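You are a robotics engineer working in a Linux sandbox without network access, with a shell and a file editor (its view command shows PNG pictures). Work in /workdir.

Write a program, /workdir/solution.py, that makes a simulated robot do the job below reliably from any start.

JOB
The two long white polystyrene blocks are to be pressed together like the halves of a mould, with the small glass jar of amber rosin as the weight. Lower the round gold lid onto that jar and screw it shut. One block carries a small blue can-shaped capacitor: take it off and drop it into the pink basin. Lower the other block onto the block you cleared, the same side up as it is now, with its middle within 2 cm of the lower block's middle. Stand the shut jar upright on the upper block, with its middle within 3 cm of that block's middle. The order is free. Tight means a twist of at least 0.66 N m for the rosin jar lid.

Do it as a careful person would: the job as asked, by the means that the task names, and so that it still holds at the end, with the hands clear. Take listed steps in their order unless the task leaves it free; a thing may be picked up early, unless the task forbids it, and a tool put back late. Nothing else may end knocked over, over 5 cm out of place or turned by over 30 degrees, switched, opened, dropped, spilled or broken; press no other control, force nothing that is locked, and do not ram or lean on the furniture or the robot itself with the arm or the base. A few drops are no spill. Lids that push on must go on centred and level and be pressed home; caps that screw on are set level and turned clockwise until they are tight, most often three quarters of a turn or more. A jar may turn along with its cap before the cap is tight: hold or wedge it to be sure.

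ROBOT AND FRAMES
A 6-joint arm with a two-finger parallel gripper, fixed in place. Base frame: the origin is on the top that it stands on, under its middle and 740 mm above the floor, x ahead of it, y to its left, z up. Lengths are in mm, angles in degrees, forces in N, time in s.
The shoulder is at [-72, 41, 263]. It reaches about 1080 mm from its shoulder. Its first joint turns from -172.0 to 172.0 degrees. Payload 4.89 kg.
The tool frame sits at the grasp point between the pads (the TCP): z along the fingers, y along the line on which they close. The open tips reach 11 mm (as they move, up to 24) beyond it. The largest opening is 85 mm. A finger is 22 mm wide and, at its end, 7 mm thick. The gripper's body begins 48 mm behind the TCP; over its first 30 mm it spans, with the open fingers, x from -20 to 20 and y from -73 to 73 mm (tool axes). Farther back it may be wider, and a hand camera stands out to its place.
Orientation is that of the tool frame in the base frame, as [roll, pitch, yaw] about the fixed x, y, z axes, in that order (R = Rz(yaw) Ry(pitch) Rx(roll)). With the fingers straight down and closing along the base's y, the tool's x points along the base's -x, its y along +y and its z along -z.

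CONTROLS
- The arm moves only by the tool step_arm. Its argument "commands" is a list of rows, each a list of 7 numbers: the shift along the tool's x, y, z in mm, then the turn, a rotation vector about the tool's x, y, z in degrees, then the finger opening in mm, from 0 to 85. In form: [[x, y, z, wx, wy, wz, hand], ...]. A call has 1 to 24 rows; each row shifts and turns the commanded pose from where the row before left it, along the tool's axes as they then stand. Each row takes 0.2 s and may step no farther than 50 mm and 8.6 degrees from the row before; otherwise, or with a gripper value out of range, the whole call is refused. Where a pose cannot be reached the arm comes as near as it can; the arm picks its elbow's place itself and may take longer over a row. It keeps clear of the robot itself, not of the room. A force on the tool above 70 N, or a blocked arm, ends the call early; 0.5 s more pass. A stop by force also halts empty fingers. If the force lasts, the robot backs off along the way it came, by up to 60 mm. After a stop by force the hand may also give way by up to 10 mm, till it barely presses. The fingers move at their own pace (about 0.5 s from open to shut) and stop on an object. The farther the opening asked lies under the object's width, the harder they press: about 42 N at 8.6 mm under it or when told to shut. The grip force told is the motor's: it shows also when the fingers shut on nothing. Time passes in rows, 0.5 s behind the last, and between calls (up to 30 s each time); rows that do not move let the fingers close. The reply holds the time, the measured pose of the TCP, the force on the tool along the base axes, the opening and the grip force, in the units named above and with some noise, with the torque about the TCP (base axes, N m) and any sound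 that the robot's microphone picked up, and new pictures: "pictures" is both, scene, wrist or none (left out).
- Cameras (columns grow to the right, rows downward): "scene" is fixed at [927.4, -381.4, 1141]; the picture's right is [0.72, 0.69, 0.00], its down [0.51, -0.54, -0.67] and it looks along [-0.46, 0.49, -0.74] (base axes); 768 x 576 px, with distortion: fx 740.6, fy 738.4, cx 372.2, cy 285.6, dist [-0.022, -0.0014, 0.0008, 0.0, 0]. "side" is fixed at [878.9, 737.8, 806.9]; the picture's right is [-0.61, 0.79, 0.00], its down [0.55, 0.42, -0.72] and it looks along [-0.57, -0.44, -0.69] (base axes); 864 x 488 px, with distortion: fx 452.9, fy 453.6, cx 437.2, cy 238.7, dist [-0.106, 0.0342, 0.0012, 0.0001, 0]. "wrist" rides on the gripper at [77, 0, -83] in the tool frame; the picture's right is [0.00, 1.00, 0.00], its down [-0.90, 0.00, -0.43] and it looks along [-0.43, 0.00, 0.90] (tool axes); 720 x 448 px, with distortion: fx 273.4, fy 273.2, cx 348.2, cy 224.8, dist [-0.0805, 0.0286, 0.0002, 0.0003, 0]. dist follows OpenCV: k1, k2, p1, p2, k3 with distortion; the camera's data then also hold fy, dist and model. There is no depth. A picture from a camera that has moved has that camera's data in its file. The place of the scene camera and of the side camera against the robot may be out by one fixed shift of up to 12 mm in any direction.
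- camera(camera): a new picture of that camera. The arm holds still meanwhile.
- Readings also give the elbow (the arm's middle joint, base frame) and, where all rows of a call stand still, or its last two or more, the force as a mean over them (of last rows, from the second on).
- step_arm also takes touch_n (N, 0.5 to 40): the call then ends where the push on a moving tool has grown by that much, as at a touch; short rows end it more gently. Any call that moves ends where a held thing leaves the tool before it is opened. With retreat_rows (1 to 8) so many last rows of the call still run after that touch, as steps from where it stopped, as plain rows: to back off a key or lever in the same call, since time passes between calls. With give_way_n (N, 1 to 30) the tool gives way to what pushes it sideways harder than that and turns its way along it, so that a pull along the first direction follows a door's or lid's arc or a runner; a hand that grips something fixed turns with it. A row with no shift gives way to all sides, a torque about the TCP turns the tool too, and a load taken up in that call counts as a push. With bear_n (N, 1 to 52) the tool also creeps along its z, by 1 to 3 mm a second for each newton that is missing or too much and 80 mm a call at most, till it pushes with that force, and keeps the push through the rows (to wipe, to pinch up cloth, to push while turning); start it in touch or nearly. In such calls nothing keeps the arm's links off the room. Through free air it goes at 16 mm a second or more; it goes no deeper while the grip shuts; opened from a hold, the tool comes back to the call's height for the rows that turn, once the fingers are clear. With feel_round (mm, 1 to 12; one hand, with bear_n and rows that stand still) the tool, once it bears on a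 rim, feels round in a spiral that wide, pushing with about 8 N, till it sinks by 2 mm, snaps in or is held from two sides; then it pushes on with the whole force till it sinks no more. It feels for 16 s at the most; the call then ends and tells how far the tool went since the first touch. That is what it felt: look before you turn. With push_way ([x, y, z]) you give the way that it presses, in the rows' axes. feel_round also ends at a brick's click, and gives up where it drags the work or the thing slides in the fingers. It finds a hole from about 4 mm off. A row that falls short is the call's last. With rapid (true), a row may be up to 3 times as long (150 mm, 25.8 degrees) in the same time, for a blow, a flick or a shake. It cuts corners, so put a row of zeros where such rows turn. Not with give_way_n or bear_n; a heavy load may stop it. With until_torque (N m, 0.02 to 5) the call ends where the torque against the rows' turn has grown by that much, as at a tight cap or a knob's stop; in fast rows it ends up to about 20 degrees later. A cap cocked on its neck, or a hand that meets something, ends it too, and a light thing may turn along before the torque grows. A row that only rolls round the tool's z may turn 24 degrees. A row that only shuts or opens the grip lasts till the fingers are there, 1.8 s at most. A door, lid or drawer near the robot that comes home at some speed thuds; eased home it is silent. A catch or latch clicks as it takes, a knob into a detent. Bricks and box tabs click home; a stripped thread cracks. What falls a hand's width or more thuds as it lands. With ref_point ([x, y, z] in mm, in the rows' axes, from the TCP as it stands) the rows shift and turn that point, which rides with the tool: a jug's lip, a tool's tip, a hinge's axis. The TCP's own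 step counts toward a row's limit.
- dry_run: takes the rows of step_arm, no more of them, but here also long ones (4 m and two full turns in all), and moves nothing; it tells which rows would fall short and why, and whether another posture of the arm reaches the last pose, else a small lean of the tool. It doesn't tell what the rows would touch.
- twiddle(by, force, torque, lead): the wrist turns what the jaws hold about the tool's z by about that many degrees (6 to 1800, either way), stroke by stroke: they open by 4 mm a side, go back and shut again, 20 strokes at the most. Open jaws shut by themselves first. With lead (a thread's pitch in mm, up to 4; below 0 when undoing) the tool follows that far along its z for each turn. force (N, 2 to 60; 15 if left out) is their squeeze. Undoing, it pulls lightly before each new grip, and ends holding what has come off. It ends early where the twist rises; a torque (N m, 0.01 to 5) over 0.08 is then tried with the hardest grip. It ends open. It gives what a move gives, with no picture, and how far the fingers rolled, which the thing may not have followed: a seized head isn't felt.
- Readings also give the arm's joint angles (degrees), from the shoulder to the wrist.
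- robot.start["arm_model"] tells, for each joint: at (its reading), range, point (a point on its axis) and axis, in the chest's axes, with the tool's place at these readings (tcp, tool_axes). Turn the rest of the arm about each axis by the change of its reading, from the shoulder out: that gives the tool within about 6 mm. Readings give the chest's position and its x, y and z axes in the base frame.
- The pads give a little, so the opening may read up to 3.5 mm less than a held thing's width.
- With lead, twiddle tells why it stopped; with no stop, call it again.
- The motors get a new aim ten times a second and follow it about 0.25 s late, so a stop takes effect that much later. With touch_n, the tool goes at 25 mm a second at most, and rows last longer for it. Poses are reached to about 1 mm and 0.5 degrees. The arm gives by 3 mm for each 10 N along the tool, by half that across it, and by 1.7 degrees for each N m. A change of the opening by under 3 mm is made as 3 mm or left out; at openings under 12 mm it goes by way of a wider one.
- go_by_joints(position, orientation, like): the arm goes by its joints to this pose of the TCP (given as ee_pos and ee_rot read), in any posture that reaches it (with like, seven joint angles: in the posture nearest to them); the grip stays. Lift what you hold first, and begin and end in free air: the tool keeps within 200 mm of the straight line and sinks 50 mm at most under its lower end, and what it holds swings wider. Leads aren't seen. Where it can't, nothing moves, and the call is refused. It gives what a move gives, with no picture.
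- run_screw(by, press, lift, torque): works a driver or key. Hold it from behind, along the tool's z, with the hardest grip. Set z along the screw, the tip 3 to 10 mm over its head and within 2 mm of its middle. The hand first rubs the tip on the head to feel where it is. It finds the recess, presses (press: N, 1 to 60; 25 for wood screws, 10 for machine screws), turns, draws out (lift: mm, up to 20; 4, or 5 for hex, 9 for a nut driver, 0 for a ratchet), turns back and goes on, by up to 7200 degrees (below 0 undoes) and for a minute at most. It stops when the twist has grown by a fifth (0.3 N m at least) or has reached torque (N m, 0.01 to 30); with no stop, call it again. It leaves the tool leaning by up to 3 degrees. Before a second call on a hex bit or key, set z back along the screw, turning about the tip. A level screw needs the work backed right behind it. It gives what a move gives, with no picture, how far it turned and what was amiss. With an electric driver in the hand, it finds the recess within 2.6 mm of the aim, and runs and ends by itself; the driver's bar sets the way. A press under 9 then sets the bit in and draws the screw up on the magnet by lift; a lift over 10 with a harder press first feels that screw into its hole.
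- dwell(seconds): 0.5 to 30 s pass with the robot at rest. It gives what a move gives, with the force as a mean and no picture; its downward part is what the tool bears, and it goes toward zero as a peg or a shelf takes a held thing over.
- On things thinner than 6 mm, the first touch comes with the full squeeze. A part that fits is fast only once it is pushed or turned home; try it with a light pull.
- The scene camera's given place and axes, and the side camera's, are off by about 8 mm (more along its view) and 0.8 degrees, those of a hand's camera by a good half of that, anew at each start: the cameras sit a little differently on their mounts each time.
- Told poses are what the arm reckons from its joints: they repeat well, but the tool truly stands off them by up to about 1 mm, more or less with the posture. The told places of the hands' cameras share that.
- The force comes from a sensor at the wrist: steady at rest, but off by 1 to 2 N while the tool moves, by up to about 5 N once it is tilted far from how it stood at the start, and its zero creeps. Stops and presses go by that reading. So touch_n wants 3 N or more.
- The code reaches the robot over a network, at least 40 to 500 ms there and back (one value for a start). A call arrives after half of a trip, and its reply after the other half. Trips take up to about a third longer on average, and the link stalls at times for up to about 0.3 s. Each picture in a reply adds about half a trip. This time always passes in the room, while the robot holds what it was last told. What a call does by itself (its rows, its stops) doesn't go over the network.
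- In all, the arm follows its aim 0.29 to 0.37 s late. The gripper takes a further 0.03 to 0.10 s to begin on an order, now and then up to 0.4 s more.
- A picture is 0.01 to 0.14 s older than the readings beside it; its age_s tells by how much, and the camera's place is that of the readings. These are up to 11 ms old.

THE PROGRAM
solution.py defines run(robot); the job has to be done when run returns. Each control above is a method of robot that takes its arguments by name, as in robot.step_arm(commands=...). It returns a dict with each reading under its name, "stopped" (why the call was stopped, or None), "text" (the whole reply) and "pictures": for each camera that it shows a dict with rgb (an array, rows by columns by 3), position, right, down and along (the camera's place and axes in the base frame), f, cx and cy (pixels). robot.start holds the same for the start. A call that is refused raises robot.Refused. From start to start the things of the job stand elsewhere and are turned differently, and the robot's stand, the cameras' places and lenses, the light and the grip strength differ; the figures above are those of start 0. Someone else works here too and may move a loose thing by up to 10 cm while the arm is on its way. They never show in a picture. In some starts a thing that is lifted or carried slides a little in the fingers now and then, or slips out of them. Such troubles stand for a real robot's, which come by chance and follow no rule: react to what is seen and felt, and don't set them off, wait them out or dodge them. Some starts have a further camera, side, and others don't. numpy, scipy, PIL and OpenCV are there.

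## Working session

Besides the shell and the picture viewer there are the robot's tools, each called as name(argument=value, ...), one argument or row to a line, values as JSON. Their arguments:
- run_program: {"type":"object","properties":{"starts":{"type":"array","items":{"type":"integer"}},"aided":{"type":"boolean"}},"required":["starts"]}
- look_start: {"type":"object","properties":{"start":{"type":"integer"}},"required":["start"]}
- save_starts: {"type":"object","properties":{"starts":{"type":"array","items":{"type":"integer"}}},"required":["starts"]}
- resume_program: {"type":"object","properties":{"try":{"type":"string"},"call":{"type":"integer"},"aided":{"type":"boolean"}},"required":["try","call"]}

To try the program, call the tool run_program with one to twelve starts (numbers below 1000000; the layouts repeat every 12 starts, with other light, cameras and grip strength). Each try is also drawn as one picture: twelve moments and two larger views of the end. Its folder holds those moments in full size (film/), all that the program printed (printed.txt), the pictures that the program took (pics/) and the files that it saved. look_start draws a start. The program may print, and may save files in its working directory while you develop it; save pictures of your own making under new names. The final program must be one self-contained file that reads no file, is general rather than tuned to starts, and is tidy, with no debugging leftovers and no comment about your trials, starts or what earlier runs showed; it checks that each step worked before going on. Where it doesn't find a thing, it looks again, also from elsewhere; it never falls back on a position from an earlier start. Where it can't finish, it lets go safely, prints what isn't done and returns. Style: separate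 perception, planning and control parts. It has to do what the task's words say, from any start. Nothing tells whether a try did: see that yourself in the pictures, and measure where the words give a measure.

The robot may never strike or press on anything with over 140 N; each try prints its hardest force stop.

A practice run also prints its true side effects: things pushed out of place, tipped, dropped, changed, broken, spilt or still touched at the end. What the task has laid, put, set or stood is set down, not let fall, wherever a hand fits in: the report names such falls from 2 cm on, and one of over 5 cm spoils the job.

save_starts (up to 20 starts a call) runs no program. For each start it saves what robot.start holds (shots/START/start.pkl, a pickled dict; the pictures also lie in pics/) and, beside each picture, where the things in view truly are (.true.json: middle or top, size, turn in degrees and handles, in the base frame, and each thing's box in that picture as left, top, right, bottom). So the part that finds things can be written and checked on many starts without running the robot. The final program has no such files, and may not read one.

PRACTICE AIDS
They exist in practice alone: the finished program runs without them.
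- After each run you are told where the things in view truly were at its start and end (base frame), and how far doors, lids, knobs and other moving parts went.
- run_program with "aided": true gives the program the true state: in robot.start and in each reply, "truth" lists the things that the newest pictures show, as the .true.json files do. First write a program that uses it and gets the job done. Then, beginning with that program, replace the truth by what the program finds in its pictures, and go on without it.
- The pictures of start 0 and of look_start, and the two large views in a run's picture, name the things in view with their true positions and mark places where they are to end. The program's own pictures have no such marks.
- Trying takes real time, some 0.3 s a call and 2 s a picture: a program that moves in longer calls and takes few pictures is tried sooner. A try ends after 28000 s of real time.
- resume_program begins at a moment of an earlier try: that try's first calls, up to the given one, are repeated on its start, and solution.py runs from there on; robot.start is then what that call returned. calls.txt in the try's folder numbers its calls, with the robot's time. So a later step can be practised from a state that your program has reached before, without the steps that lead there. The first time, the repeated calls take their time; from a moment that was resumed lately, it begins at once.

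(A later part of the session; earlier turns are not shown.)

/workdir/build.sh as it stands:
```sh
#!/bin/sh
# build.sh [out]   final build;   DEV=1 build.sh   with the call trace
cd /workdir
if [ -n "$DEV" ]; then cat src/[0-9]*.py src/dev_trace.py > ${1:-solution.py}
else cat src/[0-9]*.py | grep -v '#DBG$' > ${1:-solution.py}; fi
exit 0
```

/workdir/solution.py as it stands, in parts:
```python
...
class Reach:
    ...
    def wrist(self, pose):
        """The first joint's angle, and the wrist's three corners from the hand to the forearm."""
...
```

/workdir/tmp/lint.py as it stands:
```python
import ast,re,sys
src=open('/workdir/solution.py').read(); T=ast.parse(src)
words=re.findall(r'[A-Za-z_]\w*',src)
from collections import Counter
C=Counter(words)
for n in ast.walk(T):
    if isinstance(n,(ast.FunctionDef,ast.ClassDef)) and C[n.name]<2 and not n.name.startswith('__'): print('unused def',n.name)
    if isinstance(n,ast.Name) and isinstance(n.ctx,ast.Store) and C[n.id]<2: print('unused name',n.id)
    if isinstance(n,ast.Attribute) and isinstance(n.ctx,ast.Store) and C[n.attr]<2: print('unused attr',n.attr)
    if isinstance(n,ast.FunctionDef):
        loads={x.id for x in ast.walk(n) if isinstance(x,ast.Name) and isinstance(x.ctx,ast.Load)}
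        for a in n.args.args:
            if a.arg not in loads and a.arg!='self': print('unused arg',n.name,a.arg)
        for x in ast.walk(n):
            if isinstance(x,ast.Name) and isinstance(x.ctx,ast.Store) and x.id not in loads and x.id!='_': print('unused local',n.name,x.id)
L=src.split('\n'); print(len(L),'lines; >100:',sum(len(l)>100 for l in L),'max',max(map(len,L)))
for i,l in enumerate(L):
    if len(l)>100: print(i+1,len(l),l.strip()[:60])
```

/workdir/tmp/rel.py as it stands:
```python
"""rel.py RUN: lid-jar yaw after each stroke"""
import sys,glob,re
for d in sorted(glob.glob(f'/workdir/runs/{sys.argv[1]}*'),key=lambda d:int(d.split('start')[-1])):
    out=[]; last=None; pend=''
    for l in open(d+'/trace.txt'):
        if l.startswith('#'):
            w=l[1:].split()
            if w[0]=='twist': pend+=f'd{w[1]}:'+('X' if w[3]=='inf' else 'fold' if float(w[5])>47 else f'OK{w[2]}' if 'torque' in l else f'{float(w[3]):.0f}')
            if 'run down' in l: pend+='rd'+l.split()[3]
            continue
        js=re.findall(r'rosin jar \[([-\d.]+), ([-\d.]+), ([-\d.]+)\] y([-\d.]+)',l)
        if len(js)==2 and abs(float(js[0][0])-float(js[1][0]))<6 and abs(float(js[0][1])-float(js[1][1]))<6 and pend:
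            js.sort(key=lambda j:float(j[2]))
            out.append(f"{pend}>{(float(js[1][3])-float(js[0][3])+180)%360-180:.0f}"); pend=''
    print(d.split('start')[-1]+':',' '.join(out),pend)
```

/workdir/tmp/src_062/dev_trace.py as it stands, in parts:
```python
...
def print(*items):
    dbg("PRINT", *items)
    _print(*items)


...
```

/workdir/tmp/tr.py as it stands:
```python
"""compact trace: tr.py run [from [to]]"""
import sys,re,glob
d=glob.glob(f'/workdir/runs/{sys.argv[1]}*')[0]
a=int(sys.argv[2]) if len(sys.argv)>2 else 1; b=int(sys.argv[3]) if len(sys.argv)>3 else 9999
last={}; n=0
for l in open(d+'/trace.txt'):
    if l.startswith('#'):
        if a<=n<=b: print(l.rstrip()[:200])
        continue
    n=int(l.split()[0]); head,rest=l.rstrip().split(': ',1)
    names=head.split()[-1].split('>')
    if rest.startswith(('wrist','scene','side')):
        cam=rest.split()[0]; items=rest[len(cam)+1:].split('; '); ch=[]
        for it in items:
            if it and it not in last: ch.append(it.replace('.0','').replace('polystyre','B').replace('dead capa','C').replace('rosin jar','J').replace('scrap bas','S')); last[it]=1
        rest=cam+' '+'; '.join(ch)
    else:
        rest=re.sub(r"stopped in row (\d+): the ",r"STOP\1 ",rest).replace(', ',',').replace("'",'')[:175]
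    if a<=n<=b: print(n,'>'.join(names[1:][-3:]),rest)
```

```bash
cd /workdir && cp solution.py tmp/good_068.py && rm -rf tmp/src_068 && cp -r src tmp/src_068 && python - <<'E'
from PIL import Image, ImageDraw
import glob
W,H=420,315
m=Image.new('RGB',(4*W,3*H))
for i,s in enumerate(range(236,248)):
    f=sorted(glob.glob(f'runs/068_start{s}/film/*.png'))[-1]
    im=Image.open(f).convert('RGB').resize((W,H)); ImageDraw.Draw(im).text((4,4),str(s),fill=(255,255,0))
    m.paste(im,((i%4)*W,(i//4)*H))
m.save('tmp/ends068.png')
fs=sorted(glob.glob('runs/068_start241/pics/*wrist.png')); print([f.split('/')[-1] for f in fs])
W,H=360,224
fs=fs[6:22]
m=Image.new('RGB',(4*W,4*H))
for i,f in enumerate(fs):
    im=Image.open(f).convert('RGB').resize((W,H)); ImageDraw.Draw(im).text((4,4),f.split('/')[-1],fill=(255,255,0))
    m.paste(im,((i%4)*W,(i//4)*H))
m.save('tmp/w241.png')
E
sed -n 128,165p src/4_job.py; sed -n 299,312p src/4_job.py
```

```text
['000_wrist.png', '001_wrist.png', '002_wrist.png', '005_wrist.png', '007_wrist.png', '010_wrist.png', '012_wrist.png', '015_wrist.png', '017_wrist.png', '020_wrist.png', '022_wrist.png', '025_wrist.png', '028_wrist.png', '030_wrist.png', '033_wrist.png', '040_wrist.png', '049_wrist.png', '052_wrist.png', '055_wrist.png', '061_wrist.png', '064_wrist.png', '066_wrist.png', '073_wrist.png', '075_wrist.png', '087_wrist.png', '089_wrist.png', '106_wrist.png', '113_wrist.png', '126_wrist.png', '128_wrist.png', '134_wrist.png', '142_wrist.png', '145_wrist.png', '151_wrist.png', '160_wrist.png', '162_wrist.png', '164_wrist.png', '170_wrist.png', '180_wrist.png']

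    def take(self, name, steep=False):
        """Look at a thing from just over it, and grip it."""
        self.arm.set_opening(WIDE_OPEN)
        self.examine(name, lambda _: self.planner.hover(name, self.failed_grasps))
        self.close_on(name, self.things[name], *self.planner.grasp(name, self.failed_grasps, steep))

    def close_on(self, name, thing, pose, opening):
        """Come down round a thing and shut the fingers on it."""
        self.arm.order = opening
        self.travel(pose.raised(thing.kind.height - GRIPS[thing.kind].tips + 25))
        self.arm.settle(replace(pose, z=self.arm.pose.z), 1.0)
        if thing.kind is LID:
            blocked = self.reach_round_lid(pose, opening)
        else:
            blocked = self.arm.feel_down(pose)
        if blocked or not self.arm.grip(thing.width_across(pose.heading)):
            self.failed_grasps.append(pose)
            self.arm.set_opening(opening)
            raise Setback(f"the fingers did not get round the {name}")
        pose = self.arm.pose
        along = direction(pose.heading)
        centred = replace(thing, xy=pose.xy + along * (along @ (thing.xy - pose.xy)))
        if thing.kind is BLOCK:
            centred = replace(centred, yaw=pose.heading)
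        self.hold = Hold(name, centred, pose, opening)
        self.things.pop(name, None)

    def reach_round_lid(self, pose, opening):
        """The lid is so flat that the tips must feel the bench; returns whether they fell short."""
        swing = (tip_reach(LID.width) - tip_reach(opening)) * direction(pose.lean)[0]
        swing += GRIPS[LID].tips
        touched = self.arm.feel_down(pose.raised(-swing - 3))
        if self.arm.pose.z > pose.z - swing + 3.5:
            return True
        self.arm.rise(swing if touched else swing + 3)
        return False


    def jar_has_room(self):
        jar = self.things["jar"]
        return jar.z == 0 and self.planner.slack("jar", jar.kind, jar.xy, turning=True) > -4

    def make_room_for_jar(self, vantage):
        """See the jar, and bring it to where the upright hand can turn on it, if need be."""
        for _ in range(3):
            self.arm.order = WIDE_OPEN
            self.examine("jar", vantage)
            if self.jar_has_room():
                return
            self.shift_to_free_spot("jar", turning=True)
        raise Setback("the jar has no room round it")
```

View /workdir/tmp/ends068.png

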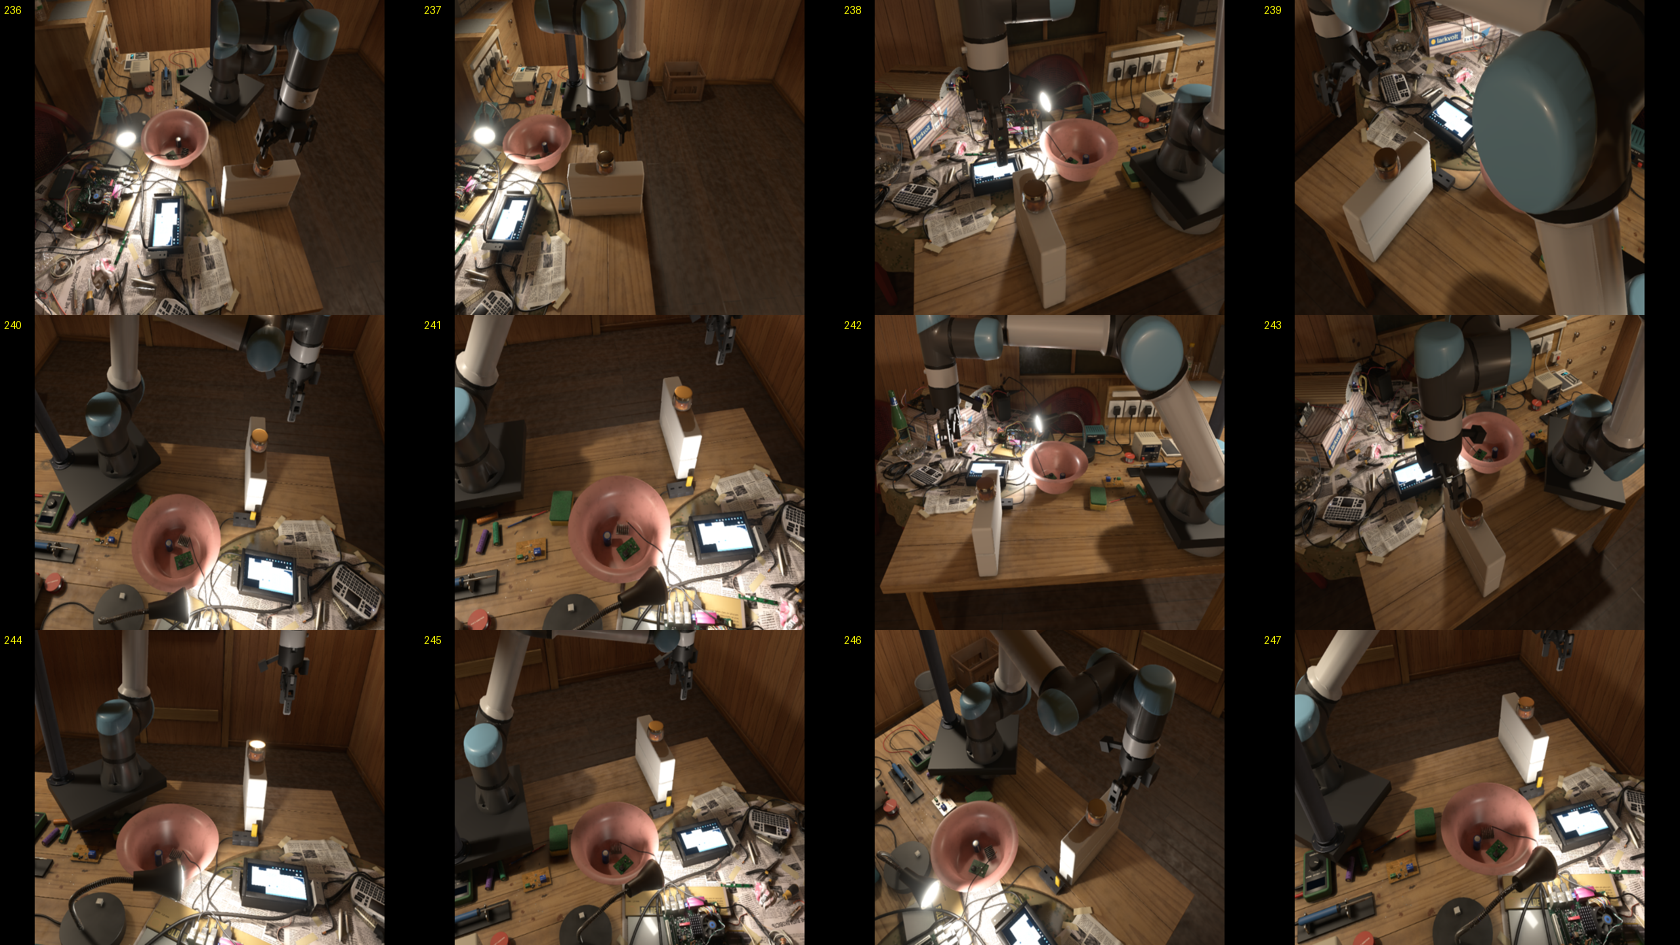

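View /workdir/tmp/w241.png

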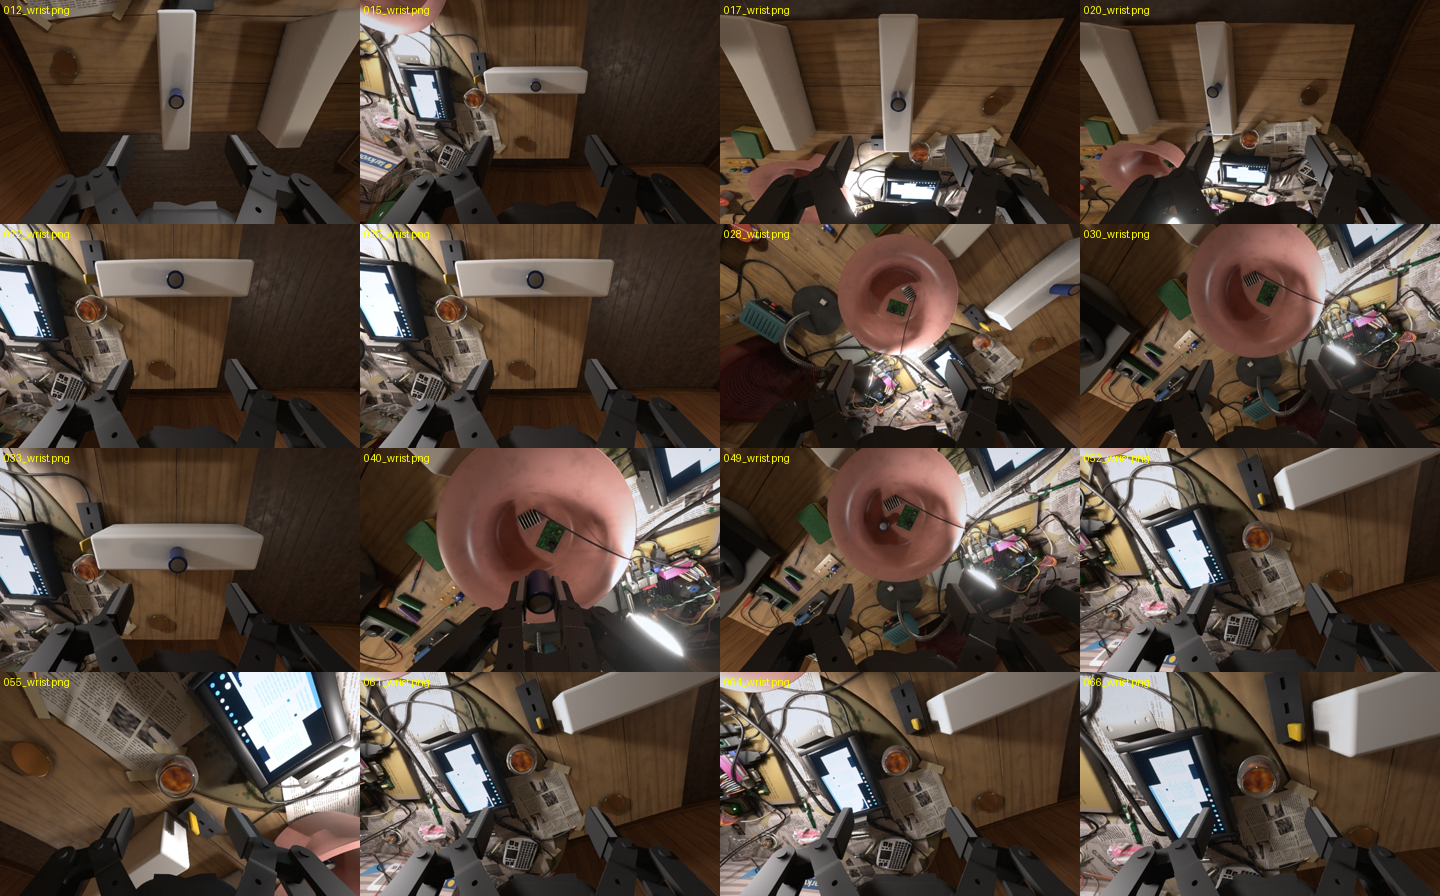

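```bash
cd /workdir && DEV=1 ./build.sh
```

```text
(no output)
```

run_program(
  starts=[241],
  aided=true,
)

```text
start 241: the program ran to its end; ended at 300 s after 144 calls; force stops 0; side effects: none; picture: runs/069_start241/film.png
truly, at the start (base frame, mm): rosin jar middle [197.0, 737.0, 21.0], turned 1.0 degrees; dead capacitor middle [0.0, 670.0, 108.0], turned -90.0 degrees; scrap basin middle [295.0, 410.0, 52.0], turned -90.0 degrees; polystyrene packing block middle [0.0, 410.0, 45.0], turned -90.0 degrees; polystyrene packing block middle [0.0, 670.0, 45.0], turned -90.0 degrees; memory stick middle [165.0, 668.0, 35.0], turned -90.0 degrees; usb hub middle [165.0, 640.0, 9.0], turned -90.0 degrees; old heat sink middle [259.0, 425.0, 13.0], turned -105.0 degrees
truly, at the end (base frame, mm): rosin jar middle [0.0, 669.0, 200.0], turned -45.0 degrees; dead capacitor middle [287.0, 374.0, 22.0], turned 148.0 degrees; scrap basin middle [295.0, 410.0, 52.0], turned -90.0 degrees; polystyrene packing block middle [0.0, 669.0, 135.0], turned -90.0 degrees; polystyrene packing block middle [0.0, 670.0, 45.0], turned -90.0 degrees; rosin jar lid middle [0.0, 669.0, 219.0], turned -144.0 degrees; memory stick middle [165.0, 668.0, 35.0], turned -90.0 degrees; usb hub middle [165.0, 640.0, 9.0], turned -90.0 degrees
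truly, parts that move: up arrow key slides from 0 (shut) to 1 (open) mm: -0 at the start, -0 to -0 on the way, -0 at the end; slash key slides from 0 (shut) to 1 (open) mm: -0 at the start, -0 to -0 on the way, -0 at the end; close bracket key slides from 0 (shut) to 1 (open) mm: -0 at the start, -0 to -0 on the way, -0 at the end; enter key slides from 0 (shut) to 1 (open) mm: -0 at the start, -0 to -0 on the way, -0 at the end; equals key slides from 0 (shut) to 1 (open) mm: -0 at the start, -0 to -0 on the way, -0 at the end; lamp switch slides from 0 (shut) to 12 (open) mm: 12 at the start, 12 to 12 on the way, 12 at the end; forward arrow key slides from 0 (shut) to 1 (open) mm: -0 at the start, -0 to -0 on the way, -0 at the end; quote key slides from 0 (shut) to 1 (open) mm: -0 at the start, -0 to -0 on the way, -0 at the end
The job is done.
```

```bash
cd /workdir && cp tmp/good_068.py solution.py && cat runs/069_start241/printed.txt; python tmp/tr.py 069_start241 40 72 | cut -c1-230; python tmp/rel.py 069
```

```text
The job is done.
40 examine>travel>move t=83.5 n=14  p=[197.8,735.2,211.4] r=[179.9,0.1,-110.7] F=[0.6,0.2,0.3] Tz=0.02 o=84.8/0.0
41 make_room_for_jar>examine>view wrist 
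42 examine>travel>move t=88.8 n=17  p=[199.3,735.6,123.7] r=[179.8,0.0,14.9] F=[-0.1,0.3,0.5] Tz=0.02 o=84.8/0.1
43 take>examine>view wrist 
44 close_on>travel>move t=90.8 n=1  p=[198.3,735.4,84.3] r=[-179.7,-0.2,14.8] F=[0.2,0.2,0.6] Tz=0.02 o=84.8/0.0
45 take>close_on>feel_down t=95.4 n=17 {touch_n: 4.0} p=[198.1,735.3,23.2] r=[179.8,0.0,14.8] F=[0.0,0.1,0.5] Tz=0.01 o=84.8/0.1
46 grip>set_opening>rest t=97.3 n=3  p=[198.0,735.3,23.4] r=[179.8,0.0,15.3] F=[0.1,0.4,1.2] Tz=0.03 o=64.0/26.3
47 lower_onto>travel>move t=100.4 n=10  p=[79.9,801.9,53.8] r=[-179.5,0.1,29.8] F=[0.1,0.0,-0.3] Tz=0.03 o=63.6/25.1
48 lower_onto>settle>move t=101.7 n=1  p=[79.3,803.3,53.2] r=[179.7,0.1,29.8] F=[0.6,0.0,-0.8] Tz=0.01 o=63.6/24.9
49 lower_onto>settle>move t=103.0 n=1  p=[80.4,801.7,53.4] r=[179.8,0.1,30.3] F=[-0.2,0.1,-0.7] Tz=0.02 o=63.6/25.1
50 lower_onto>settle>move t=104.2 n=1  p=[78.9,802.2,53.7] r=[-179.9,-0.3,29.8] F=[-0.2,0.0,-0.6] Tz=0.01 o=63.6/25.2
51 set_down>lower_onto>feel_down t=107.2 n=12 {touch_n: 5.0} p=[79.3,803.2,23.9] r=[180.0,0.0,30.0] F=[-0.2,-0.1,1.7] Tz=0.0 o=63.6/25.3 STOP10 force on the tool changed b
52 let_go>set_opening>rest t=109.0 n=3  p=[79.3,803.2,23.9] r=[180.0,0.0,30.0] F=[0.4,0.0,0.8] Tz=0.02 o=84.0/0.0
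53 let_go>rise>move t=110.9 n=4  p=[79.7,802.8,88.5] r=[180.0,0.0,30.0] F=[0.3,0.0,0.1] Tz=0.0 o=84.0/0.0
54 examine>travel>move t=115.6 n=18  p=[79.9,802.6,211.3] r=[179.8,-0.3,-101.0] F=[0.3,-0.3,0.1] Tz=0.02 o=84.0/0.0
55 make_room_for_jar>examine>view wrist J [79, 803, 21] y12 t0
56 examine>travel>move t=118.5 n=4  p=[51.4,919.1,116.6] r=[-179.9,9.9,-104.6] F=[0.2,-0.5,-0.3] Tz=0.02 o=84.0/0.1
57 take>examine>view wrist 
58 close_on>travel>move t=120.8 n=2  p=[51.3,919.4,55.5] r=[-180.0,10.2,-105.1] F=[0.1,-0.9,-0.1] Tz=0.04 o=68.0/0.0
59 close_on>reach_round_lid>feel_down t=124.5 n=13 {touch_n: 4.0} p=[51.5,919.2,18.3] r=[-180.0,10.1,-105.1] F=[0.2,-0.2,0.8] Tz=0.04 o=68.0/0.5 STOP13 force on the tool changed b
60 reach_round_lid>rise>move t=125.8 n=1  p=[51.4,919.2,21.5] r=[-180.0,10.2,-105.1] F=[-0.1,-0.5,-0.1] Tz=0.01 o=68.0/0.0
61 grip>set_opening>rest t=127.7 n=3  p=[51.4,919.2,21.6] r=[-180.0,10.2,-105.1] F=[-0.2,-0.4,-0.3] Tz=0.02 o=56.7/30.9
62 lower_onto>travel>move t=130.7 n=9  p=[-8.6,858.2,51.7] r=[-179.9,10.3,-74.7] F=[-0.4,-0.5,0.2] Tz=0.01 o=56.7/30.4
63 lower_onto>settle>move t=131.9 n=1  p=[-8.4,859.2,51.6] r=[179.9,9.8,-75.3] F=[-0.3,-0.4,0.1] Tz=0.02 o=56.7/30.3
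64 lower_onto>settle>move t=133.1 n=1  p=[-7.3,859.0,51.8] r=[-179.9,10.3,-75.3] F=[-0.3,-0.2,0.1] Tz=0.02 o=56.7/30.7
65 lower_onto>settle>move t=134.3 n=1  p=[-8.6,858.4,51.7] r=[179.6,10.5,-74.8] F=[-0.4,-0.2,0.1] Tz=0.01 o=56.7/30.8
66 set_down>lower_onto>feel_down t=137.4 n=12 {touch_n: 5.0} p=[-7.7,858.3,21.4] r=[-179.9,10.3,-74.7] F=[-0.6,-0.5,1.1] Tz=0.02 o=56.7/30.2 STOP11 force on the tool changed b
67 let_go>set_opening>rest t=139.2 n=3  p=[-7.7,858.3,21.4] r=[-179.9,10.3,-74.7] F=[-0.2,-0.7,0.6] Tz=0.03 o=68.0/0.0
68 let_go>rise>move t=140.7 n=2  p=[-7.8,858.0,60.3] r=[-179.9,10.3,-74.7] F=[0.0,0.0,0.2] Tz=0.02 o=68.0/0.0
69 take>set_opening>rest t=142.7 n=3  p=[-7.8,858.1,60.3] r=[-179.9,10.3,-74.7] F=[-0.1,-0.1,0.2] Tz=0.01 o=84.8/0.1
70 examine>travel>move t=144.5 n=3  p=[-8.1,858.0,114.2] r=[-179.8,-0.1,-74.8] F=[0.5,0.0,-0.1] Tz=0.01 o=84.8/0.2
71 take>examine>view wrist J [-8, 859, 5] y-60 t0
72 close_on>travel>move t=146.8 n=2  p=[-7.4,858.4,53.6] r=[-179.9,-0.2,-74.8] F=[0.5,-0.3,0.6] Tz=0.03 o=68.0/0.0
241: rd82>-83 d36.6c15:66>-98 d37.3c15:OK0.72>-100 
```

```bash
cd /workdir && cmp solution.py runs/068_start236/solution.py && echo "final = the build tried in batch 068"; python tmp/lint.py; grep -c "dbg\|DBG" solution.py; grep -n "open(\|truth\|pickle\|\.load(" solution.py; grep -n -i "start [0-9]\|trial\|earlier run\|layout" solution.py; sed -n 40,62p runs/068_start241/calls.txt; python - <<'E'
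import math
E=[((366,368),(367,368),(368,368)),((569,1),(569,1),(570,0)),((0,523),(-1,522),(0,521)),((672,0),(671,1),(670,0)),((404,402),(404,402),(403,403)),((1,670),(0,669),(0,670)),((769,1),(769,0),(770,0)),((367,370),(367,369),(368,368)),((366,368),(367,368),(368,368)),((673,1),(672,0),(670,0)),((402,405),(403,404),(403,403)),((543,-546),(544,-545),(544,-544))]
print("jar max",max(math.dist(a,b) for a,b,c in E),"block max",max(math.dist(c,b) for a,b,c in E))
E
```

```text
final = the build tried in batch 068
1661 lines; >100: 0 max 100
0
40 86.1 s step_arm
41 86.6 s camera
42 92.4 s step_arm
43 92.8 s camera
44 94.6 s step_arm
45 97.4 s step_arm
46 99.6 s step_arm
47 104.7 s step_arm
48 105.2 s camera
49 106.9 s step_arm
50 107.3 s camera
51 109.4 s step_arm
52 109.8 s camera
53 111.6 s step_arm
54 114.8 s step_arm
55 117.1 s step_arm
56 118.6 s step_arm
57 119.0 s camera
58 122.9 s step_arm
59 123.3 s camera
60 125.0 s step_arm
61 129.5 s step_arm
62 131.3 s step_arm
jar max 1.4142135623730951 block max 2.0
```

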